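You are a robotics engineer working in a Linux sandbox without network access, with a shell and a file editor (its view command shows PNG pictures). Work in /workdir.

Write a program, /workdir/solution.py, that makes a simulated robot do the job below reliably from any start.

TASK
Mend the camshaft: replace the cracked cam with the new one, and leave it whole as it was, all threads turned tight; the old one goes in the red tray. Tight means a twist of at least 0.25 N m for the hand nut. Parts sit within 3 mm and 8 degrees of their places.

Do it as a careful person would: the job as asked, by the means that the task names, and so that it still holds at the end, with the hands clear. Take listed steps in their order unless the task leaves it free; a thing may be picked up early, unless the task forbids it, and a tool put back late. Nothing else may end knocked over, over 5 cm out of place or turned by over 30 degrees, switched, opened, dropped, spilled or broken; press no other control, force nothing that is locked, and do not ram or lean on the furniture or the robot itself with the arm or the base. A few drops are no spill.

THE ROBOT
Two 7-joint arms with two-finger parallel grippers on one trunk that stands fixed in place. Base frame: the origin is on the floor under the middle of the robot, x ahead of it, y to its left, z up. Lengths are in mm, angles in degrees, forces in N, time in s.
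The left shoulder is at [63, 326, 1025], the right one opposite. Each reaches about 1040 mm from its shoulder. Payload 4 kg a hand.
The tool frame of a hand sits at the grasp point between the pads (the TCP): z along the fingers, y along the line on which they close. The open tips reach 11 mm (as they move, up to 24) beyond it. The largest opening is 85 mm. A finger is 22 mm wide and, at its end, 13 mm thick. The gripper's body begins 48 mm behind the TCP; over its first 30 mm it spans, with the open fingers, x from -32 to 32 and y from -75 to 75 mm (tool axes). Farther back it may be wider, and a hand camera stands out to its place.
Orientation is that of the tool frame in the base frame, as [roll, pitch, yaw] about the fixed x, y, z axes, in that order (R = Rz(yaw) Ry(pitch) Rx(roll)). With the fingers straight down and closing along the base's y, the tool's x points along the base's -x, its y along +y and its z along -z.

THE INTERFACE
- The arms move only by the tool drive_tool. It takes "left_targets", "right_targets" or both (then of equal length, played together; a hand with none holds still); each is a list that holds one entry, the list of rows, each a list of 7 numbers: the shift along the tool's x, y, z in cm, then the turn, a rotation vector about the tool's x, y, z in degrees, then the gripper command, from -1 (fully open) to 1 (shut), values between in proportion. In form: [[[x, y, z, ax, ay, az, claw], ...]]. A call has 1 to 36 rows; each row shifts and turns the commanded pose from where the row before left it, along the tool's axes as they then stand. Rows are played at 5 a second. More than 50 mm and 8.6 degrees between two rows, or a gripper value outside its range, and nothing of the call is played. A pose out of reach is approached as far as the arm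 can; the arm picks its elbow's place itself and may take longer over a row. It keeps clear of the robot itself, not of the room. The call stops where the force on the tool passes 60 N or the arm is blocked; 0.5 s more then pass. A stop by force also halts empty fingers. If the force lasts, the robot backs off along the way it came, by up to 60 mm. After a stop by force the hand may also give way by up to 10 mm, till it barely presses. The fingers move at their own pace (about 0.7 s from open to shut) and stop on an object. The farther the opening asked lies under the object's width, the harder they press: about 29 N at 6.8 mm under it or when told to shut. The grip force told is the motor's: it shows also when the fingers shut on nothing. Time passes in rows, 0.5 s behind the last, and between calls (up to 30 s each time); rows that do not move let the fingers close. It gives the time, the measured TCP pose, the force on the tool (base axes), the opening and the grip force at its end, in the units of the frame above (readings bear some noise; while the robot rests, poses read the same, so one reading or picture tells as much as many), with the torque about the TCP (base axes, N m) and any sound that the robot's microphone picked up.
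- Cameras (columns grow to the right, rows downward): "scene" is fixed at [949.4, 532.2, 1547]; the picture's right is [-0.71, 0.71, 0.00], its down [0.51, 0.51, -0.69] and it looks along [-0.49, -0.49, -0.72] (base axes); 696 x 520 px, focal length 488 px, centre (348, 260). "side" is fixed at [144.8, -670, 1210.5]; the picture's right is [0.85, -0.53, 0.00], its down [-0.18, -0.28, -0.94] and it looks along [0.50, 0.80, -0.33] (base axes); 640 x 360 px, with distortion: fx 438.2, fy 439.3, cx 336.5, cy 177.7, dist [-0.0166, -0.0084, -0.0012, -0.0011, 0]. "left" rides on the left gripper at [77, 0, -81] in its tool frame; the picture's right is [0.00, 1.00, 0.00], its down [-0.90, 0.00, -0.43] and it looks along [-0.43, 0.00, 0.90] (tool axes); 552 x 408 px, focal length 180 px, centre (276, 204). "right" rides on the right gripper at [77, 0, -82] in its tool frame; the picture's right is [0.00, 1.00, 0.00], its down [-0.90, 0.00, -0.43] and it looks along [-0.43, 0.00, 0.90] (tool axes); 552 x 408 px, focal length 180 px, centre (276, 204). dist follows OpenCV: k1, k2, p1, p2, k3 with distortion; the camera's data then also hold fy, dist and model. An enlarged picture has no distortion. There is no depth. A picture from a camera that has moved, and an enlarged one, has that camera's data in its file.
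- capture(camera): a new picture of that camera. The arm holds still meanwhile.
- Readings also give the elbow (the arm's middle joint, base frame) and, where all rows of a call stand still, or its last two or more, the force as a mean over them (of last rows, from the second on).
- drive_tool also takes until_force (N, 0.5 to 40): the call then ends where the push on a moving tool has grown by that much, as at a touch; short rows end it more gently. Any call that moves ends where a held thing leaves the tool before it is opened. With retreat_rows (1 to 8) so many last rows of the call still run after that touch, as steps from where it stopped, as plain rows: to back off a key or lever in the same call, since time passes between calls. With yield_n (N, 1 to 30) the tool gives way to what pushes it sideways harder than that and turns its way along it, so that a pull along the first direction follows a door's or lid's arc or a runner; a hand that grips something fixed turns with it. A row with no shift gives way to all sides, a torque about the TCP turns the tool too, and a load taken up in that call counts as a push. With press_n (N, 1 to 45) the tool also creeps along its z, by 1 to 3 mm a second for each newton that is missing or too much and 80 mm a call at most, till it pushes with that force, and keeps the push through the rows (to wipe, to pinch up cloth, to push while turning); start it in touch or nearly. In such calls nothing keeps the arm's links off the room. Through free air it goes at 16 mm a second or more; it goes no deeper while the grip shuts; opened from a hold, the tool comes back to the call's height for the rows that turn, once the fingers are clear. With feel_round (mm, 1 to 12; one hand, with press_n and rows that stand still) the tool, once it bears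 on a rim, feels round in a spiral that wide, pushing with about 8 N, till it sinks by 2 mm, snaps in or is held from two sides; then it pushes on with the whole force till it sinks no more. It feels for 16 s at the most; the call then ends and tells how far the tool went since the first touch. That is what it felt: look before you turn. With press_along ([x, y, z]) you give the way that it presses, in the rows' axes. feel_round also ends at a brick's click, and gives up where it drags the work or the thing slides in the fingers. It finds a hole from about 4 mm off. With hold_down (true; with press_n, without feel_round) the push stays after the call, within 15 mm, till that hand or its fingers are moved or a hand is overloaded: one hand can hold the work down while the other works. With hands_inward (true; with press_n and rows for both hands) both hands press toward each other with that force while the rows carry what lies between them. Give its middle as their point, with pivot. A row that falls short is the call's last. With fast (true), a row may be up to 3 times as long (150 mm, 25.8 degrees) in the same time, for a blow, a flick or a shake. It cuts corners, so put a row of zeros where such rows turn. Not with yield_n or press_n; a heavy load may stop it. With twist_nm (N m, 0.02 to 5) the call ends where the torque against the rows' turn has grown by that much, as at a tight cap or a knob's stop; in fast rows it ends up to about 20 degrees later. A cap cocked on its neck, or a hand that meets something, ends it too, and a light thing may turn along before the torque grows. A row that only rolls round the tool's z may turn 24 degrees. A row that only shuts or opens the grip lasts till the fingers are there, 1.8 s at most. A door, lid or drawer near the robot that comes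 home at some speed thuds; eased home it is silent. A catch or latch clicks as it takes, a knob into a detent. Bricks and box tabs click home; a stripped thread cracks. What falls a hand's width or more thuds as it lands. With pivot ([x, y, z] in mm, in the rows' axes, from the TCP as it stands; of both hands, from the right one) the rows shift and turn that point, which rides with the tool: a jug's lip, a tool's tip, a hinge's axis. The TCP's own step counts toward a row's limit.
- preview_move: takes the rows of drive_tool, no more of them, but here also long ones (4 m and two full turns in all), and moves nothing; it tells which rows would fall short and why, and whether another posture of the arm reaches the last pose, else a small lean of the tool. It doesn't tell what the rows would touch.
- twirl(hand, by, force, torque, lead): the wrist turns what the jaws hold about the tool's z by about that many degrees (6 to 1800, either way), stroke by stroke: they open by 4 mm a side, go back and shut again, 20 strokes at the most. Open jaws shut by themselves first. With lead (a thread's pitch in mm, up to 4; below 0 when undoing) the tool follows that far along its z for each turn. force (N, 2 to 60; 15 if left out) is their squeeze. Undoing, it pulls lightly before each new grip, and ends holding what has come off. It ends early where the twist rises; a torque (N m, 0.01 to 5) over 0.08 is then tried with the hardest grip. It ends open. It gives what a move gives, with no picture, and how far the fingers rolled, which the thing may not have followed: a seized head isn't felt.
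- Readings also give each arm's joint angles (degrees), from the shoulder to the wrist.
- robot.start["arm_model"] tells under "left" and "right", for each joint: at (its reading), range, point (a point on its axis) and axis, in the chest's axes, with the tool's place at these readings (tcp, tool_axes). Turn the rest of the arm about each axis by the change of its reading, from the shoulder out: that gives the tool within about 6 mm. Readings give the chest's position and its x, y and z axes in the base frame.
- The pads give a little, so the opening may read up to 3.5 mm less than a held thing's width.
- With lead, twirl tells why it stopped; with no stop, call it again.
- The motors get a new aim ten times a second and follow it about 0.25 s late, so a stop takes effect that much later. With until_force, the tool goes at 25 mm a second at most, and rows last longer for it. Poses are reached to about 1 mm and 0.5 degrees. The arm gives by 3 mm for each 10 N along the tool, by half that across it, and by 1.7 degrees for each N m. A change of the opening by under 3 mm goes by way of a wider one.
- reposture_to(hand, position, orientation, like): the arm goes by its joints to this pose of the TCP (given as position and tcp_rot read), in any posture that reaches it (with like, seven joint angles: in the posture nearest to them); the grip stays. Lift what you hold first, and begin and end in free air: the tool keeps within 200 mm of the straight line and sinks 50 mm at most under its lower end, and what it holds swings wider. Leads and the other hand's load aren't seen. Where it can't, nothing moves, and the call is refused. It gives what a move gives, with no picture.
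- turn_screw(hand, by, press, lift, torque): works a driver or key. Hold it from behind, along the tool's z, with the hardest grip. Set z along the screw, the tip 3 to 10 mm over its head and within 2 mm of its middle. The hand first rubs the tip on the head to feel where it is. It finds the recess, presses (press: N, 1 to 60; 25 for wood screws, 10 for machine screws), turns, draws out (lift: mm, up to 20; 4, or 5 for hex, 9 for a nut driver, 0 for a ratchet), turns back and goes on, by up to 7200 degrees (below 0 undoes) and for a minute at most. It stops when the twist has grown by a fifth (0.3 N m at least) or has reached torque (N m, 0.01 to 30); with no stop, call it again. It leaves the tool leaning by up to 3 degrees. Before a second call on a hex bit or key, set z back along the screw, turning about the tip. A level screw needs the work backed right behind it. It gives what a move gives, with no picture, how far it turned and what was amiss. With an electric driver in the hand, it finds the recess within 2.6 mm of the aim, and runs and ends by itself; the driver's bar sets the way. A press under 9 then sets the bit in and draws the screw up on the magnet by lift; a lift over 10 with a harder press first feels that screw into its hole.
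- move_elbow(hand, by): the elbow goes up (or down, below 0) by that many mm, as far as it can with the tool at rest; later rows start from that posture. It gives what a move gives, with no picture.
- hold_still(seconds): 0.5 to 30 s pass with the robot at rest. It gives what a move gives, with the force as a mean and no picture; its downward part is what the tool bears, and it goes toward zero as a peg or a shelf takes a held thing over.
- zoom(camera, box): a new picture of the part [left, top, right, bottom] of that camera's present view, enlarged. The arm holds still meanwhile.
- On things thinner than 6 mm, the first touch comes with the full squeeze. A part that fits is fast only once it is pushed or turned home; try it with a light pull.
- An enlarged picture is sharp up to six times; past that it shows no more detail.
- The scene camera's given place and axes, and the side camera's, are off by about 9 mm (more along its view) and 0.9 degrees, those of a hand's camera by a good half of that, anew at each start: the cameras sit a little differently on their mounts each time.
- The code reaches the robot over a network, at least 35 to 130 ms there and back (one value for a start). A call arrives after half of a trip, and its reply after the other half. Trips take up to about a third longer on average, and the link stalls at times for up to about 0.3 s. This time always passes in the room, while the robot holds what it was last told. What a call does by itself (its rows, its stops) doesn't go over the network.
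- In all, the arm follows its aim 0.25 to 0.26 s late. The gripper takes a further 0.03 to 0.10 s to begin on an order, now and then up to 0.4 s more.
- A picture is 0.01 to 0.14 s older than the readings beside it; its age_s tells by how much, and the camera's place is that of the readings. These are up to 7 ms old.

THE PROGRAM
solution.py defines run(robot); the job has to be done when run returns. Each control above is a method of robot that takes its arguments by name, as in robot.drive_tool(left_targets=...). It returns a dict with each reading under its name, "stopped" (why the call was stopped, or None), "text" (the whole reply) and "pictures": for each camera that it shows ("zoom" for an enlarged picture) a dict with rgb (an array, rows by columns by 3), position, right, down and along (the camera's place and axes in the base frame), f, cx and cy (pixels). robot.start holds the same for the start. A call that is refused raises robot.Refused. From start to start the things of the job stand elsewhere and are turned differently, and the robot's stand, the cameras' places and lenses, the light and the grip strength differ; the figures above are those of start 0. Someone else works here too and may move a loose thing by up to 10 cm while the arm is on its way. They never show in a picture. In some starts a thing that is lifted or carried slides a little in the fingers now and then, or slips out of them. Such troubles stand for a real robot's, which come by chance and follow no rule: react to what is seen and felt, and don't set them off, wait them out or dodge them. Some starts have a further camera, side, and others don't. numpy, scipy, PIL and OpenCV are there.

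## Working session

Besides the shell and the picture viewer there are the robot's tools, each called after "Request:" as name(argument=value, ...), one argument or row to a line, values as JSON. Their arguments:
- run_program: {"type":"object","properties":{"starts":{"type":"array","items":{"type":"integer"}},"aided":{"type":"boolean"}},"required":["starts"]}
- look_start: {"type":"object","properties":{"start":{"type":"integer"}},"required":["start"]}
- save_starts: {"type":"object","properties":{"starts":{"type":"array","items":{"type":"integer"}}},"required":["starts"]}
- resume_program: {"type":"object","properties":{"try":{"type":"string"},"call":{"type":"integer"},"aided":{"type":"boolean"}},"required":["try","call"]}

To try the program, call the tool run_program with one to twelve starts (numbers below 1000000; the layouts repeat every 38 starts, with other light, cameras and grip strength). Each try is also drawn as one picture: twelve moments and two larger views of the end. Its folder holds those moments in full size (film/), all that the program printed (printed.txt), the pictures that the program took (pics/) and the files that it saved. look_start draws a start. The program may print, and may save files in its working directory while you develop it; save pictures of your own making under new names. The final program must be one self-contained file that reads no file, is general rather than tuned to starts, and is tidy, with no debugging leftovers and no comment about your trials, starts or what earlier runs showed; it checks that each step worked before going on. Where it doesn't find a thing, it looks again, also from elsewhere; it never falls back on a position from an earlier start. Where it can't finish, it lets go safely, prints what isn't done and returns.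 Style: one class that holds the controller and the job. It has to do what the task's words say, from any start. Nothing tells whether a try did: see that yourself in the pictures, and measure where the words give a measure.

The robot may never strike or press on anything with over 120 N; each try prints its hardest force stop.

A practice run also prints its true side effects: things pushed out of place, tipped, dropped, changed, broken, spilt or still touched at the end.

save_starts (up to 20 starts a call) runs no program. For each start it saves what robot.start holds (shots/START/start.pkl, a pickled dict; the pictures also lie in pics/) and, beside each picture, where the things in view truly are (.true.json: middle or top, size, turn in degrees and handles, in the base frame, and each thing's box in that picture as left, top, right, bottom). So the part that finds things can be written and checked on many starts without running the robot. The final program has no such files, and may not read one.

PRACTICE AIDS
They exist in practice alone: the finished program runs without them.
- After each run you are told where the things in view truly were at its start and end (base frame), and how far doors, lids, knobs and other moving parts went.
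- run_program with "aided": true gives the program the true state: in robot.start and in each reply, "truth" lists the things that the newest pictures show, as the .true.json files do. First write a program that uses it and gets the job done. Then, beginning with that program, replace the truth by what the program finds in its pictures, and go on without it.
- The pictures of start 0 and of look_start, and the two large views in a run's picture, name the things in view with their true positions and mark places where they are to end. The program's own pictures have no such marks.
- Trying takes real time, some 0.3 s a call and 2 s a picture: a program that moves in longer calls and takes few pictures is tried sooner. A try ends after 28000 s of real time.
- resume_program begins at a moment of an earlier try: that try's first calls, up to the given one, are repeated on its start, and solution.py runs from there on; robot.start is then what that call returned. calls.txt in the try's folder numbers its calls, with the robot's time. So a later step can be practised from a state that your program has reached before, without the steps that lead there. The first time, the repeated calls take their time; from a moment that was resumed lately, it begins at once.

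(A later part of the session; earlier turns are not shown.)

View /workdir/runs/021_start63/film.png

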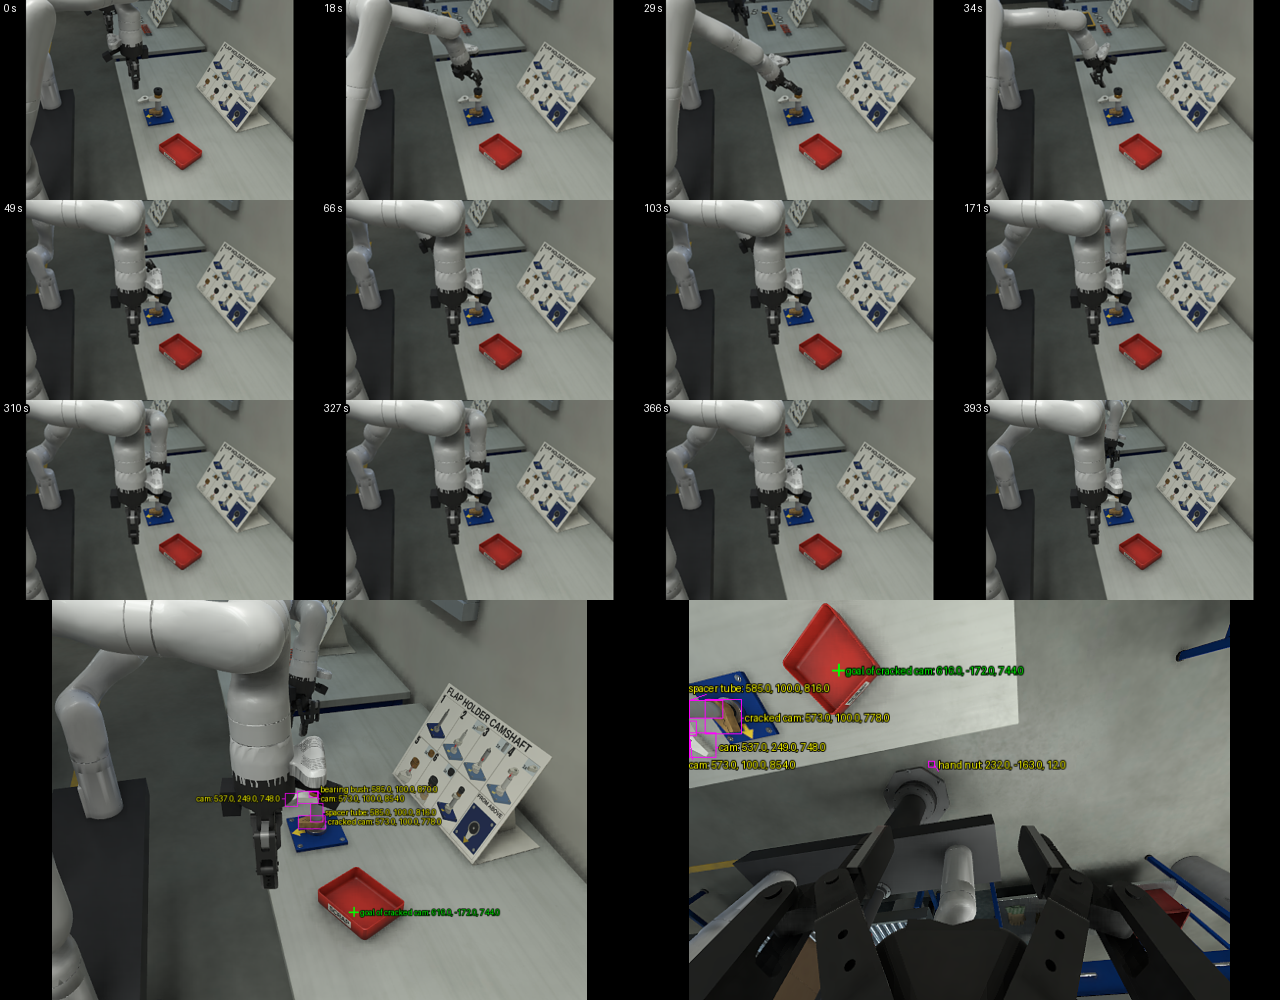

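```bash
cd /workdir && ls && wc -l src/* && cat build.sh && cat src/a_head.py src/a2_init.py
```

```text
build.sh
dev
pics
res.sh
runs
shots
solution.py
src
src_v1
start0
  310 src/a2_init.py
  133 src/a_head.py
   81 src/b2_table.py
  236 src/b_vision.py
  200 src/c_survey.py
  187 src/d_plan.py
  319 src/e_job.py
 1466 total
#!/bin/sh
cd /workdir
cat src/a_head.py src/a2_init.py src/b_vision.py src/b2_table.py src/c_survey.py src/d_plan.py src/e_job.py > dev/sol.py
if [ "$1" = final ]; then cp dev/sol.py solution.py; else cat dev/sol.py dev/${1:-dbg}.py > solution.py; fi
python3 -m pyflakes dev/sol.py 2>/dev/null; python3 -c "import ast;ast.parse(open('/workdir/solution.py').read())"; wc -l dev/sol.py
"""Mend the upright camshaft: swap the cracked cam for the new one and rebuild the stack.

Lengths are in mm and angles in degrees. A pose is a pair (position, rotation matrix).
A part's frame lies at the middle of its lower face, z along its bore, x toward a cam's nose.
"""
import itertools

import cv2
import numpy as np
from scipy import ndimage
from scipy.optimize import least_squares
from scipy.spatial.transform import Rotation

UP = np.array([0.0, 0.0, 1.0])
HANDS = ('left', 'right')
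MIRROR = {'left': -1, 'right': 1}

# The fixture, with heights above the table.
PLATE_HALF, PLATE_TOP = 65.0, 8.0
BOLTS = np.array([[53.0, 53.0, 11.0], [-53.0, 53.0, 11.0], [-53.0, -53.0, 11.0], [53.0, -53.0, 11.0]])
STUD_TOP = 154.0
SHAFT = ((30.0, 25.0), (132.0, 11.5), (STUD_TOP, 6.0))  # top and radius of its collar, square and stud
THREAD, PITCH, TORQUE = 9.0, 1.5, 0.45  # the nut's travel, its pitch, and the twist it is tightened to in N m
TRAY_HALF, TRAY_RIM, TRAY_FLOOR = np.array([75.0, 60.0]), 35.0, 4.0


def turn(axis, angle):
    """Rotation matrix about a unit axis."""
    return cv2.Rodrigues(np.asarray(axis, float) * np.radians(angle))[0]


def rotvec(matrix):
    return Rotation.from_matrix(matrix).as_rotvec(degrees=True)


def wrap(angle, period=360.0):
    return (angle + period / 2) % period - period / 2


def bearing(vector):
    return float(np.degrees(np.arctan2(vector[1], vector[0])))


def heading(angle):
    return np.array([np.cos(np.radians(angle)), np.sin(np.radians(angle)), 0.0])


def attitude(azimuth, tilt):
    """Tool axes with the fingers leaning from straight down toward the azimuth, camera uppermost."""
    return turn(UP, azimuth) @ turn([0, 1, 0], -tilt) @ np.diag([1.0, -1.0, -1.0])


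def compose(a, b):
    return a[0] + a[1] @ b[0], a[1] @ b[1]


def invert(a):
    return -a[1].T @ a[0], a[1].T


def raised(pose, by):
    return pose[0] + by * UP, pose[1]


def facing(rotation):
    """Azimuth of a tool: the level direction square to the line on which its fingers close."""
    return bearing(np.cross(UP, rotation[:, 1]))


def middle_of(part, pose):
    return pose[0] + pose[1] @ [part['lobe'], 0, part['height'] / 2]


def upturned(part, pose):
    return compose(pose, (part['height'] * UP, turn([1, 0, 0], 180)))


def swung(pose, pivot, rotation):
    return pivot + rotation @ (pose[0] - pivot), rotation @ pose[1]


def resting(part, rotation, spot):
    """Pose of a part, so turned, that stands or lies on level ground with its bore's middle over a spot."""
    rise = part['height'] if abs(rotation[2, 2]) > 0.7 else part['width']
    return spot + rise / 2 * UP - part['height'] / 2 * rotation[:, 2], rotation


def tip_reach(opening):
    """How far the finger tips stand beyond the TCP."""
    return 24.0 - 13.0 * (opening / 85.0) ** 2


def circle(radius, start=0.0, stop=360.0):
    angles = np.radians(np.linspace(start, stop, 73))
    return radius * np.column_stack([np.cos(angles), np.sin(angles)])


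def contour(corners, spacing):
    """Evenly spaced points and tangents along an anticlockwise closed polygon."""
    corners = np.vstack([corners, corners[:1]])
    run = np.r_[0, np.cumsum(np.linalg.norm(np.diff(corners, axis=0), axis=1))]
    along = np.arange(spacing / 2, run[-1], spacing)
    points, ahead = (np.column_stack([np.interp(s, run, corners[:, 0]), np.interp(s, run, corners[:, 1]), 0 * s])
                     for s in (along, along + 0.01))
    return points, (ahead - points) / np.linalg.norm(ahead - points, axis=1, keepdims=True)


def rims(part, pose):
    """Points round the lower and the upper edge of a part."""
    return np.vstack([contour(part['outline'], 8.0)[0] + z * UP for z in (0, part['height'])]) @ pose[1].T + pose[0]


CAM_OUTLINE = np.vstack([circle(20.9, 50, 310), [[42.8, -8.6], [44.6, -7.4], [45.3, -5.5],
                                                 [45.3, 5.5], [44.6, 7.4], [42.8, 8.6]]])
CAM_BORE = 8.5 * np.array([[1.0, 1.0], [-1.0, 1.0], [-1.0, -1.0], [1.0, -1.0]])

# width: between the pads; grip: height of the finger tips above the part's foot; lobe: how far its middle lies
# off the bore; skirt: height at which its flank begins; face: size of its top face, as a share of the outline;
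# side: how it is turned when it lies on its side.
PLAIN = dict(height=16.0, grip=3.0, lobe=0.0, skirt=0.0, face=1.0, keyed=False, side=turn([0, 1, 0], 90))
CAM = dict(PLAIN, outline=CAM_OUTLINE, bore=CAM_BORE, width=42.0, lobe=12.2, keyed=True,
           side=turn([0, 1, 0], 17) @ turn([1, 0, 0], 90))
SPACER = dict(PLAIN, outline=circle(14.9), bore=circle(12.2), width=30.0, height=60.0, grip=43.0)
BUSH = dict(PLAIN, outline=circle(17.9), bore=circle(12.2), width=36.0)
NUT = dict(PLAIN, outline=circle(20.7), bore=circle(5.25), width=42.0, height=24.0, grip=8.0, skirt=8.4, face=0.98)
NUT_HUB = 15.7  # radius of the nut below its skirt

# Styles of grasp with their costs: the fingers' lean from the vertical, and how much higher than usual they hold.
STYLES = {(30, 0.0): 0.0, (15, 0.0): 0.6, (0, 0.0): 1.0, (0, 7.0): 4.0, (55, 0.0): 1.5, (62, 0.0): 2.0}
WIDE, NARROW = 20.0, 12.0  # how much wider than a part the fingers open: as a rule, and in a tight place


class CamshaftRepair:
    """Controller and job."""

    def __init__(self, robot):
        self.robot = robot
        self.now = dict(robot.start)
        self.arms = robot.start['arm_model']
        self.chest = (np.array(robot.start['chest position']), np.array(robot.start['chest axes']).T)
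        self.shoulder = {h: self.chest[0] + self.chest[1] @ self.arms[h]['point'][1] for h in HANDS}
        self.base, self.nose = None, None
        self.mount, self.fixture, self.tone = {}, {}, {}
        self.aim = {h: self.pose(h) for h in HANDS}
        self.claw = {h: -1.0 for h in HANDS}
        self.hand = None
        self.held, self.hold, self.span, self.gape = None, None, None, None
        self.first = {c: self.view_of(robot.start['pictures'][c], c) for c in ('scene',) + HANDS}
        self.lens = {h: compose(invert(self.pose(h)), self.first[h]['told']) for h in HANDS}
        self.tray, self.cells, self.room, self.inland = None, None, None, None
        self.tight = True

        # where: 'shaft', 'hand', 'table', 'tray', 'astray' (seen, but lying awkwardly) or None (to be looked for).
        def part(name, shape, seat, colour, tilts, where='shaft'):
            return dict(shape, name=name, seat=seat, colour=colour, tilts=tilts, where=where, pose=None, tried=[])

        self.cracked = part('cracked cam', CAM, 30.0, 'brown', (55, 62))
        self.spare = part('new cam', CAM, 30.0, 'pale', (55, 62), where=None)
        self.spacer = part('spacer tube', SPACER, 46.0, 'pale or dark', (30,))
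        self.cam = part('upper cam', CAM, 106.0, 'pale', (0, 15, 30))
        self.bush = part('bearing bush', BUSH, 122.0, 'brown', (0, 15, 30))
        self.nut = part('hand nut', NUT, 138.0, 'dark', (0,))
        self.parts = [self.cracked, self.spare, self.spacer, self.cam, self.bush, self.nut]

    @property
    def table(self):
        return self.base[2]

    def seat_of(self, part):
        return self.base + part['seat'] * UP, turn(UP, self.nose)

    def place_of(self, part):
        return self.seat_of(part) if part['where'] == 'shaft' else part['pose']

    # ------------------------------------------------------------------ arms

    def call(self, control, **arguments):
        reply = getattr(self.robot, control)(**arguments)
        self.now.update(reply)
        return reply

    def offset(self, hand):
        """What to add to a hand's readings so that both hands have the fixture at the same place."""
        return self.base - self.fixture[hand] if hand in self.fixture else np.zeros(3)

    def pose(self, hand):
        rotation = Rotation.from_euler('xyz', self.now[hand + '_tcp_rot'], degrees=True).as_matrix()
        return self.now[hand + '_position'] + self.offset(hand), rotation

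    def outward(self, hand, point):
        """Bearing of a point from the hand's shoulder."""
        return bearing(point - self.shoulder[hand])

    def chain(self, hand, joints):
        """Tool pose, joint axes and joint places at the given joint angles."""
        arm, link, axes, places = self.arms[hand], self.chest, [], []
        for axis, point, angle in zip(np.array(arm['axis']), np.array(arm['point']), joints - np.array(arm['at'])):
            axes.append(link[1] @ axis)
            places.append(link[0] + link[1] @ point)
            rotation = turn(axis, angle)
            link = compose(link, (point - rotation @ point, rotation))
        return compose(link, (np.array(arm['tcp']), np.array(arm['tool_axes']).T)), np.array(axes), np.array(places)

    def solve(self, hand, goal, joints):
        """Elbow-up joint angles for a pose, well inside the joints' ranges, or None."""
        low, high = np.array(self.arms[hand]['range']).T + np.array([[8, 8, 8, 16, 8, 6, 10], [-8, -8, -8, -5, -8, -6, -10]])
        joints = np.array(joints, float)
        for _ in range(30):
            (position, rotation), axes, places = self.chain(hand, joints)
            error = np.r_[(goal[0] - position) / 300, np.radians(rotvec(goal[1] @ rotation.T))]
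            if np.linalg.norm(error) < 0.004:
                return joints
            jacobian = np.vstack([np.cross(axes, position - places).T / 300, axes.T]) * [1, 1, 0, 1, 1, 1, 1]
            step = np.degrees(jacobian.T @ np.linalg.solve(jacobian @ jacobian.T + 1e-3 * np.eye(6), error))
            joints = np.clip(joints + step * min(1.0, 25 / np.abs(step).max()), low, high)
        return None

    def posture(self, hand, goal, flipped):
        """Joint angles for a pose with the wrist bent down or, for steep side grasps, flipped up."""
        if np.linalg.norm(goal[0] - 310 * goal[1][:, 2] - self.shoulder[hand]) > 735:
            return None
        outward = self.outward(hand, goal[0])
        swivel = 0 if flipped else wrap(facing(goal[1]) - outward)
        seed = [outward * MIRROR[hand], 40, 0, 90, 0, -45 if flipped else 55, swivel * MIRROR[hand]]
        joints = self.solve(hand, goal, seed)
        return joints if joints is not None and joints[5] * (-1 if flipped else 1) > 10 else None

    def path(self, hand, start, goal, stride, swing, eased=False):
        """Poses from start to goal, turning about the vertical the way that the last joint has room for."""
        outward = [self.outward(hand, p) for p, _ in (start, goal)]
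        swivel = [wrap(facing(r) - out) for (_, r), out in zip((start, goal), outward)]
        yaw = swivel[1] - swivel[0] + wrap(outward[1] - outward[0])
        lean = rotvec(start[1].T @ turn(UP, -yaw) @ goal[1])
        count = max(np.linalg.norm(goal[0] - start[0]) / stride, (abs(yaw) + np.linalg.norm(lean)) / swing, 1.0)
        shares = np.linspace(0, 1, int(np.ceil(count * (1.5 if eased else 1))) + 1)[1:]
        if eased:
            shares = shares ** 2 * (3 - 2 * shares)
        return [(start[0] + s * (goal[0] - start[0]),
                 turn(UP, s * yaw) @ start[1] @ Rotation.from_rotvec(s * lean, degrees=True).as_matrix()) for s in shares]

    def rows(self, hand, poses):
        steps = (compose(invert(a), b) for a, b in zip([self.aim[hand]] + poses, poses))
        return [[*(shift / 10).tolist(), *rotvec(rotation).tolist(), self.claw[hand]] for shift, rotation in steps]

    def in_reach(self, hand, goals):
        """Whether the arm, as it stands, can pass through these poses."""
        poses = [p for a, b in zip([self.aim[hand]] + goals, goals) for p in self.path(hand, a, b, 200, 45)]
        reply = self.robot.preview_move(**{hand + '_targets': [self.rows(hand, poses)[:36]]})
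        return 'every row is in reach' in reply['text']

    def move(self, goal, stride=45.0, touch=None, hand=None):
        """Go straight to a pose. Returns True where a touch of the given force ended the move."""
        hand = hand or self.hand
        return self.follow(hand, self.path(hand, self.aim[hand], goal, stride, 8.0, eased=touch is None), touch)

    def follow(self, hand, poses, touch=None):
        start, goal = self.aim[hand], poses[-1]
        rows = self.rows(hand, poses) + [[0.0] * 6 + [self.claw[hand]]] * 3
        options = {'until_force': touch} if touch else {}
        for first in range(0, len(rows), 36):
            reply = self.call('drive_tool', **{hand + '_targets': [rows[first:first + 36]]}, **options)
            if reply['stopped'] or 'out of reach' in reply['text']:
                self.aim[hand] = self.pose(hand)
                self.check_hold(str(reply['stopped']))
                if touch and 'as much as was asked' in str(reply['stopped']):
                    way = (goal[0] - start[0]) / max(np.linalg.norm(goal[0] - start[0]), 1e-6)
                    self.aim[hand] = (start[0] + way * (way @ (self.aim[hand][0] - start[0])), goal[1])
                    return True
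                raise RuntimeError(reply['stopped'] or f'the {hand} hand fell short of its aim')
        position, rotation = self.pose(hand)
        trust = 0.0 if np.linalg.norm(self.force(hand)) > 1.5 else 0.4
        self.aim[hand] = (goal[0] + trust * (position - goal[0]),
                          Rotation.from_rotvec(trust * rotvec(rotation @ goal[1].T), degrees=True).as_matrix() @ goal[1])
        self.check_hold()
        return False

    def unwind(self, hand):
        """Roll the hand back where its last joint is near the end of its range."""
        wound = self.now[hand + '_joint angles'][6] * MIRROR[hand]
        if abs(wound) > 100:
            position, rotation = self.aim[hand]
            self.follow(hand, [(position, rotation @ turn(UP, angle)) for angle in np.linspace(0, wound, 17)[1:]])

    def force(self, hand):
        return np.array(self.now.get(hand + '_mean force', self.now[hand + '_force']))

    def fingers(self, opening):
        """Ask for an opening; returns the one reached."""
        hand = self.hand
        self.claw[hand] = float(np.clip(1 - 2 * opening / 85, -1, 1))
        return self.call('drive_tool', **{hand + '_targets': [[[0.0] * 6 + [self.claw[hand]]] * 3]})[hand + '_opening']

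    def check_hold(self, why=''):
        if self.held and (self.now[self.hand + '_opening'] < self.span - 5.5 or 'left the tool' in why):
            part, self.held = self.held, None
            part.update(where=None, pose=compose(self.pose(self.hand), self.hold))
            self.fingers(self.gape)
            raise RuntimeError(f"the {part['name']} slipped out of the fingers")

    def reposture(self, hand, goal, flipped):
        joints = self.posture(hand, goal, flipped)
        like = {} if joints is None else {'like': joints.tolist()}
        angles = Rotation.from_matrix(goal[1]).as_euler('xyz', degrees=True)
        try:
            self.call('reposture_to', hand=hand, position=(goal[0] - self.offset(hand)).tolist(),
                      orientation=angles.tolist(), **like)
        except self.robot.Refused:
            return False
        self.aim[hand] = self.pose(hand)
        return True

    def rest_pose(self, hand, flipped):
        """High up, and off to the hand's own side of the work."""
        azimuth = self.outward(hand, self.base) + (50 if hand == 'left' else -50)
        position = self.shoulder[hand] + (600 if flipped else 350) * heading(azimuth)
        return np.r_[position[:2], self.table + 380], attitude(azimuth, 60 if flipped else 0)

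    def flipped(self, hand):
        return self.now[hand + '_joint angles'][5] < 0

    def withdraw(self, hand):
        """Take a hand up and away from the work."""
        goal = self.rest_pose(hand, self.flipped(hand))
        if np.linalg.norm(self.aim[hand][0] - goal[0]) < 30:
            return
        climb = self.table + 230 - self.aim[hand][0][2]
        if climb > 5:
            inward = 0.4 * max(climb - 60, 0) * heading(self.outward(hand, self.aim[hand][0]))
            above = raised(self.aim[hand], climb)
            self.move(above if self.in_reach(hand, [above]) else (above[0] - inward, above[1]), hand=hand)
        for _ in range(3):
            if self.in_reach(hand, [goal]):
                return self.move(goal, hand=hand)
            if self.reposture(hand, goal, self.flipped(hand)):
                return None
            halfway = ((self.aim[hand][0] + goal[0]) / 2, self.aim[hand][1])
            if self.in_reach(hand, [halfway]):
                self.move(halfway, hand=hand)
        raise RuntimeError(f'the {hand} hand cannot withdraw')

    def engage(self, hand, flipped, goals):
        """Make this the working hand, in a posture from which it reaches the given poses."""
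        self.withdraw('left' if hand == 'right' else 'right')
        self.hand = hand
        joints = self.now[hand + '_joint angles']
        easy = self.flipped(hand) == flipped and joints[1] > -25 and abs(joints[2]) < 55
        if easy and self.in_reach(hand, self.route(goals[0]) + goals[1:]):
            return True
        self.withdraw(hand)
        front = (goals[0][0] - 80 * heading(self.outward(hand, goals[0][0])))[:2]
        for goal in ((np.r_[front, self.table + 340], goals[0][1]), self.rest_pose(hand, flipped)):
            if self.posture(hand, goal, flipped) is not None and self.reposture(hand, goal, flipped):
                break
        return self.in_reach(hand, self.route(goals[0]) + goals[1:])

    # ------------------------------------------------------------------ keeping clear

    def obstacles(self, but=None):
        """Upright prisms: middle with the height of the top, yaw, half sides, rounding."""
        prisms = [(self.base + PLATE_TOP * UP, self.nose, (PLATE_HALF, PLATE_HALF), 0.0)]
        prisms += [(self.base + turn(UP, self.nose) @ bolt + UP, 0.0, (0, 0), 7.0) for bolt in BOLTS]
        prisms += [(self.base + top * UP, 0.0, (0, 0), radius) for top, radius in SHAFT]
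        if self.tray:
            for k in range(4):
                yaw = bearing(self.tray[1][:, 0]) + 90 * k
                wall = self.tray[0] + (TRAY_HALF[k % 2] - 2) * heading(yaw) + TRAY_RIM * UP
                prisms.append((wall, yaw, (0, TRAY_HALF[1 - k % 2]), 3.0))
        for part in self.parts:
            if part is not but and part['where'] in ('shaft', 'table', 'tray'):
                pose = self.place_of(part)
                prisms.append((middle_of(part, pose) + part['height'] / 2 * UP, bearing(pose[1][:, 0]),
                               (part['lobe'], 0), part['width'] / 2))
            elif part is not but and part['where'] == 'astray':
                points = rims(part, part['pose'])
                middle, sides, yaw = cv2.minAreaRect(points[:, :2].astype(np.float32))
                prisms.append((np.r_[middle, points[:, 2].max()], yaw, np.array(sides) / 2 - 6, 8.0))
        return prisms

    def on_axis(self, position):
        return np.linalg.norm((position - self.base)[:2]) < 10

    def in_tray(self, points):
        return self.tray is not None and (np.abs((points - self.tray[0]) @ self.tray[1])[..., :2] < TRAY_HALF - 8).all(-1)

    def ground(self, points):
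        """Height of what lies under these points: the table, the plate or the tray's floor."""
        on_plate = (np.abs((points - self.base) @ turn(UP, self.nose))[..., :2] < PLATE_HALF).all(-1)
        return self.table + PLATE_TOP * on_plate + TRAY_FLOOR * self.in_tray(points)

    @staticmethod
    def hull(opening):
        """Points that fill the hand, in the tool frame."""
        pad, tip = opening / 2, tip_reach(opening)
        boxes = [(-20, 20, -44, 44, -100, -47), (-55, -31, -17, 17, -120, -80), (65, 99, -13, 13, -116, -81),
                 (-38, 38, -38, 38, -220, -100), (38, 78, -45, 45, -165, -137)]
        for s in (1, -1):
            boxes += [(-11, 11, s * pad, s * (pad + 13), tip - 40, tip), (-9, 9, s * 62, s * 76, -95, -30),
                      (-14, 14, s * (pad + 4), s * (pad + 33), tip - 57, tip - 38)]
        return np.vstack([np.stack(np.meshgrid(*(np.linspace(a, b, int(abs(b - a) / 16) + 2)
                                                 for a, b in zip(box[::2], box[1::2]))), -1).reshape(-1, 3) for box in boxes])

    @staticmethod
    def beside(points, prism):
        """Level distance of points from a prism."""
        top, yaw, half, rounding = prism
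        return np.linalg.norm(np.maximum(np.abs((points - top) @ turn(UP, yaw))[..., :2] - half, 0), axis=-1) - rounding

    def clearance(self, points, prisms, terrain=True):
        """Least gap between the points and the prisms, or what rises behind the bare table."""
        gap = np.inf
        behind = points[(points - self.base) @ heading(self.nose) < -40]
        if terrain and self.inland is not None and len(behind):
            rise = np.minimum(-2.5 * (self.charted(self.inland, behind) + 10), 280)
            gap = np.min(behind[:, 2] - self.table - rise, where=rise > 0, initial=gap)
        for prism in prisms:
            gap = min(gap, np.maximum(self.beside(points, prism), points[:, 2] - prism[0][2]).min())
        return gap

    def route(self, goal):
        """Poses on the way to a goal, as low as leaves a margin: up, across and down, or for a load aslant beside the shaft."""
        hand, start = self.hand, self.aim[self.hand]
        points, prisms = self.hull(self.now[hand + '_opening']), self.obstacles()

        def free(a, b):
            swept = np.vstack([points @ r.T + p for p, r in self.path(hand, a, b, 12, 8)])
            return self.clearance(swept, prisms) > 10 and swept[:, 2].min() > self.table + 20

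        if self.held:
            points = np.vstack([points, rims(self.held, compose(self.hold, (-2 * UP, np.eye(3))))])
            low, high = sorted((start, goal), key=lambda pose: pose[0][2])
            for aside in (40, 55, 70, 90) if self.on_axis(compose(high, self.hold)[0]) else ():
                corner = (high[0] + aside * heading(bearing(low[0] - high[0])), high[1])
                if free(start, corner) and free(corner, goal):
                    return [corner, goal]
        for z in np.arange(min(start[0][2], goal[0][2], self.table + 290), self.table + 300, 10.0):
            over = [raised(end, max(z - end[0][2], 0)) for end in (start, goal)]
            if free(*over):
                break
        return [o for o, end in zip(over, (start, goal)) if o[0][2] > end[0][2] + 1] + [goal]

    def travel(self, goal):
        stops = [self.aim[self.hand]] + self.route(goal)
        self.follow(self.hand, [p for a, b in zip(stops, stops[1:]) for p in self.path(self.hand, a, b, 40.0, 8.0, eased=True)])
```

```bash
cd /workdir && cat src/e_job.py
```

```text
    # ------------------------------------------------------------------ handling a part

    def carried(self):
        return compose(self.aim[self.hand], self.hold)

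    def carrying(self, pose):
        """Tool pose that puts the held part at a pose."""
        return compose(pose, invert(self.hold))

    def regard(self):
        """See how the held part sits in the fingers. Returns False where it cannot be made out."""
        part, tool = self.held, self.pose(self.hand)
        guess = compose(tool, self.hold)
        pose, quality = self.fit_held(self.look(middle_of(part, guess), 105), part, guess, tool)
        if quality > 0.33:
            self.hold = compose(invert(tool), pose)
        return quality > 0.33

    def ease(self):
        """Give way to what pushes on the hand."""
        hand = self.hand
        for _ in range(3):
            self.call('hold_still', seconds=0.5)
            push = self.force(hand)
            if np.linalg.norm(push) < 3.0:
                break
            self.move((self.aim[hand][0] + np.clip(0.2 * push, -1.5, 1.5), self.aim[hand][1]))

    def slide(self, foot):
        """Slide the held part along the shaft to that height, firmer where it rubs. Returns whether it got there."""
        for force in range(6, 19, 3):
            self.move(raised(self.aim[self.hand], foot - self.carried()[0][2]), stride=4.0, touch=force)
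            if abs(foot - self.carried()[0][2]) < 2.5:
                return True
            self.ease()
        return False

    def bear_down(self, foot):
        """Lower the held part gently till it rests. Returns how far above the expected height that is."""
        touched = self.move(raised(self.aim[self.hand], foot - 9 - self.carried()[0][2]), stride=3.0, touch=4)
        return self.carried()[0][2] - foot if touched else -np.inf

    def feel_round(self):
        """Feel round with the held part, where it bears on the end of the shaft, till it sinks."""
        hand = self.hand
        self.ease()
        reply = self.call('drive_tool', **{hand + '_targets': [[[0.0] * 6 + [self.claw[hand]]] * 3]},
                          press_n=8, press_along=(-self.aim[hand][1][2]).tolist(), feel_round=4)
        self.aim[hand] = self.pose(hand)
        self.check_hold(str(reply['stopped']))

    def sinks_to(self, foot):
        """Slide the held part down the shaft. Returns whether it comes to rest at about that height."""
        return (self.carried()[0][2] < foot + 3 or self.slide(foot + 3)) and abs(self.bear_down(foot)) < 5

    def let_go(self):
        """Open the fingers and rise clear of the part."""
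        part, pose, self.held = self.held, self.carried(), None
        self.fingers(self.gape)
        self.rise(part, pose)

    def over(self, part, pose, tool):
        """The tool pose raised till the finger tips are clear of a part, and of the shaft if it sits on that."""
        top = middle_of(part, pose)[2] + max(part['height'] * abs(pose[1][2, 2]), part['width'] * np.hypot(*pose[1][2, :2])) / 2
        clear = max(top, self.table + STUD_TOP * self.on_axis(pose[0])) + 25
        return raised(tool, max(clear - tool[0][2] - tip_reach(part['width']) * tool[1][2, 2], 0))

    def rise(self, part, pose):
        if self.move(self.over(part, pose, self.aim[self.hand]), stride=5.0, touch=15):
            raise RuntimeError('the hand caught on something on its way up')

    def pick(self, part, tool, span):
        """Take hold of a part and lift it clear. Returns False where it no longer lies as it did."""
        pose, origin = self.place_of(part), part['where']
        self.span, self.gape = span, span + (NARROW if origin == 'astray' else WIDE)
        part['tried'].append(tool[1])
        self.fingers(self.gape)
        self.travel(self.over(part, pose, tool))
        if origin != 'shaft':
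            self.note(part, *self.sight(part, pose))
            change = compose(part['pose'], invert(pose))
            pose, tool = part['pose'], compose(change, tool)
            if (part['where'] != origin or np.linalg.norm(rotvec(change[1])) > 40
                    or (origin == 'astray' and self.awkwardness(part, raised(tool, 2.0), span) == np.inf)):
                return False
            self.move(self.over(part, pose, tool))
        blocked = self.move(tool, stride=4.0, touch=7) and self.aim[self.hand][0][2] > tool[0][2] + 3.5
        if not blocked and origin == 'shaft' and part is self.nut:
            self.undo(tool)
            pose = raised(pose, THREAD + 4)
        if blocked or abs(self.fingers(span - 12) - span) > 3.5:
            part.update(where=None, pose=pose)
            self.fingers(self.gape)
            self.rise(part, pose)
            raise RuntimeError(f"the fingers did not get hold of the {part['name']}")
        self.held, self.hold = part, compose(invert(self.pose(self.hand)), pose)
        part['where'] = 'hand'
        if self.on_axis(pose[0]):
            self.ease()
        self.lift()
        return True

    def lift(self):
        """Raise the held part off the shaft, or off the table and out from under the cams."""
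        hand, foot = self.hand, self.carried()[0]
        if self.on_axis(foot):
            if not self.slide(max(self.table + STUD_TOP + 14, foot[2])):
                name = self.held['name']
                self.release()
                raise RuntimeError(f'the {name} sticks on the shaft')
        elif foot[2] < self.table + 40:
            outward = middle_of(self.held, self.carried()) - self.base
            away = 85 - np.linalg.norm(outward[:2])
            if away > 0:
                self.move(raised(self.aim[hand], 5.0), stride=2.5, touch=8)
                self.move((self.aim[hand][0] + away * heading(bearing(outward)), self.aim[hand][1]), stride=4.0, touch=8)
            self.move(raised(self.aim[hand], 25.0), stride=10.0)
        if self.held is self.nut:
            self.unwind(hand)

    def check_tray(self):
        """Make sure that the tray is still under the hand."""
        before, self.tray = self.tray, self.spot_tray([self.look(self.tray[0], 600)])
        if (self.tray is None or np.linalg.norm(self.tray[0] - before[0]) > 12
                or abs(wrap(bearing(self.tray[1][:, 0]) - bearing(before[1][:, 0]), 180)) > 12):
            raise RuntimeError('the tray is no longer where it was')

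    def lay(self, goal, where):
        """Set the held part down on the table or in the tray."""
        part = self.held
        above = raised(goal, TRAY_RIM + 12 if where == 'tray' else 25)
        self.travel(self.carrying(above))
        if where == 'tray':
            self.check_tray()
        tolerance = 7 if self.regard() else 20
        self.move(self.carrying(above))
        if abs(self.bear_down(goal[0][2])) > tolerance:
            self.room[np.linalg.norm(self.cells - goal[0], axis=-1) < 50] = 0
            raise RuntimeError(f"the {part['name']} did not come to rest where it should")
        part.update(where=where, pose=goal, tried=[] if goal[1][2, 2] > 0.7 else part['tried'])
        self.let_go()
        self.note(part, *self.sight(part, goal))

    def mount_on(self, yaw):
        """Slide the held part down the shaft to its seat; the nut is screwed down."""
        part = self.held
        seat = (self.seat_of(part)[0], turn(UP, self.nose if part['keyed'] else yaw))
        above = raised(seat, self.headroom(seat[0]))
        rest = seat[0][2] + THREAD * (part is self.nut)
        self.travel(self.carrying(above))
        for _ in range(3):
            if not self.regard():
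                raise RuntimeError(f"the {part['name']} cannot be made out in the fingers")
            self.move(self.carrying(above))
            seated = self.sinks_to(rest)
            if not seated and self.carried()[0][2] > max(rest, self.table + SHAFT[1][0] - 4):
                self.feel_round()
                seated = self.sinks_to(rest)
            if seated:
                part.update(where='shaft', tried=[])
                return self.tighten() if part is self.nut else self.let_go()
            self.lift()
        raise RuntimeError(f"the {part['name']} does not go down to its seat")

    # ------------------------------------------------------------------ the hand nut

    def twirl(self, by, torque):
        """Turn the nut between the fingers; returns the angle rolled and why it stopped."""
        hand = self.hand
        reply = self.call('twirl', hand=hand, by=by, force=30, torque=torque, lead=np.sign(by) * PITCH)
        self.aim[hand] = self.pose(hand)
        self.claw[hand] = float(1 - 2 * self.now[hand + '_opening'] / 85)
        return reply['fingers rolled'], str(reply['stopped'] or '')

    def undo(self, tool):
        """Unscrew the nut from this grasp, till it is free in the fingers. One that is loose or binds is turned in a little first."""
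        breakaway, inward, turned = 2.2 * TORQUE if self.tight else 1.5 * TORQUE, not self.tight, 0.0
        self.tight = False
        for _ in range(9):
            rolled, why = self.twirl(360, TORQUE / 2) if inward else self.twirl(-720, breakaway if turned < 180 else TORQUE)
            if 'come off' in why:
                return
            turned, inward = turned - rolled, bool(why) and not inward
            self.fingers(self.gape)
            self.unwind(self.hand)
            self.move(raised(tool, np.clip(turned / 360 * PITCH, 0, THREAD)))
        self.nut.update(where=None, pose=self.seat_of(self.nut))
        raise RuntimeError('the hand nut does not come off')

    def tighten(self):
        """Screw the nut down from the top of its thread, till it takes the full torque at the bottom."""
        nut, hand, self.held = self.nut, self.hand, None
        self.fingers(self.gape)
        tool, travel = self.grasp(nut, self.seat_of(nut)[0], (0, 0.0), facing(self.aim[hand][1])), 0.0
        for _ in range(6):
            self.move(raised(tool, max(THREAD - travel, 0)))
            rolled, why = self.twirl(720, TORQUE)
            travel += rolled / 360 * PITCH
            self.fingers(self.gape)
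            self.unwind(hand)
            if 'torque asked' in why:
                self.tight = travel > 0.75 * THREAD
                break
        self.rise(nut, self.seat_of(nut))
        if not self.tight:
            raise RuntimeError('the hand nut did not come tight on its seat')

    # ------------------------------------------------------------------ the job

    def transfer(self, part, where):
        """Take a part to the table, the tray or the shaft; where one grasp cannot do that, a step toward it."""
        start = self.place_of(part)
        for hand, flipped, style, azimuth, kind, goal, there in itertools.islice(self.plans(part, where), 4):
            take, put = self.grasp(part, start[0], style, azimuth), self.grasp(part, goal[0], style, there)
            high = max(tool[0][2] + self.headroom(pose[0]) for tool, pose in ((take, start), (put, goal)))
            over = [raised(tool, high - tool[0][2]) for tool in (take, put)]
            if self.engage(hand, flipped, [over[0], take, *over, put]):
                if not self.pick(part, take, part['width']):
                    return None
                return self.mount_on(bearing(goal[1][:, 0])) if kind == 'shaft' else self.lay(goal, kind)
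        if part['where'] == 'table':
            part['where'] = 'astray'
        raise RuntimeError(f"neither hand can take the {part['name']} to the {where}")

    def rescue(self, part):
        """Pick up a part that lies awkwardly or, where no grasp is free, a neighbour that hems it in."""
        gaps = [(np.linalg.norm(middle_of(p, p['pose']) - middle_of(part, part['pose'])), p)
                for p in self.parts if p['where'] in ('table', 'astray')]
        for gap, target in sorted(gaps, key=lambda entry: entry[0]):
            for hand, flipped, pose, tool, span in self.rescues(target)[:6] if gap < 80 else ():
                if self.engage(hand, flipped, [self.over(target, pose, tool), tool]):
                    target.update(where='astray', pose=pose)
                    return self.pick(target, tool, span)
        part['where'] = None
        raise RuntimeError(f"neither hand can get at the {part['name']}")

    def set_aside(self):
        """Put the held part down on a free place."""
        part = self.held
        self.lift()
        self.regard()
        for flipped, goal in self.berths()[:6]:
            if self.engage(self.hand, flipped, [self.carrying(raised(goal, 25)), self.carrying(goal)]):
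                return self.lay(goal, 'table')
        self.release()
        raise RuntimeError(f"there is no place in reach for the {part['name']}")

    def release(self):
        """Lower the held part onto whatever lies under it, and let go."""
        if self.held:
            self.bear_down(self.table)
            self.held.update(where=None, pose=self.carried())
            self.let_go()

    def next_move(self):
        """The next part to handle and where it goes, or None when the job is done."""
        if self.cracked['where'] != 'tray':
            for part in (self.nut, self.bush, self.cam, self.spacer):
                if part['where'] == 'shaft':
                    return part, 'table'
            return self.cracked, 'tray'
        for part in (self.spare, self.spacer, self.cam, self.bush, self.nut):
            if part['where'] != 'shaft':
                return part, 'shaft'
        return None if self.tight else (self.nut, 'table')

    def step(self):
        """Do the next thing that the state of the work calls for."""
        lost, astray = ([part for part in self.parts if part['where'] == state] for state in (None, 'astray'))
        if self.inland is None:
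            return self.survey()
        self.map_borders()
        if self.held:
            self.set_aside()
        elif lost:
            self.search(lost[0])
        elif self.tray is None:
            self.find_tray()
        elif astray and self.on_axis(astray[0]['pose'][0]):
            self.transfer(astray[0], 'table')
        elif astray:
            self.rescue(astray[0])
        else:
            self.transfer(*self.next_move())

    def attempt(self, action, *arguments):
        """Run one action; returns whether it went through."""
        try:
            action(*arguments)
        except (RuntimeError, ValueError, self.robot.Refused) as trouble:
            print(f'Setback: {trouble}')
            return False
        return True

    def report(self):
        if self.cracked['where'] != 'tray':
            print('Not done: the cracked cam is not in the tray.')
        for part in self.parts:
            if part is not self.cracked and part['where'] != 'shaft':
                print(f"Not done: the {part['name']} is not on the shaft.")
        if not self.tight:
            print('Not done: the hand nut is not tight.')
        if not self.next_move():
            print('Done: the new cam is in, the hand nut is tight and the cracked cam lies in the tray.')

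    def run(self):
        setbacks = []
        while self.next_move() and len(setbacks) < 90 and sum(setbacks) < 16 and sum(setbacks[-5:]) < 5:
            setbacks.append(not self.attempt(self.step))
        self.attempt(self.release)
        if self.base is not None:
            for hand in HANDS:
                self.attempt(self.withdraw, hand)
        self.report()


def run(robot):
    CamshaftRepair(robot).run()
```

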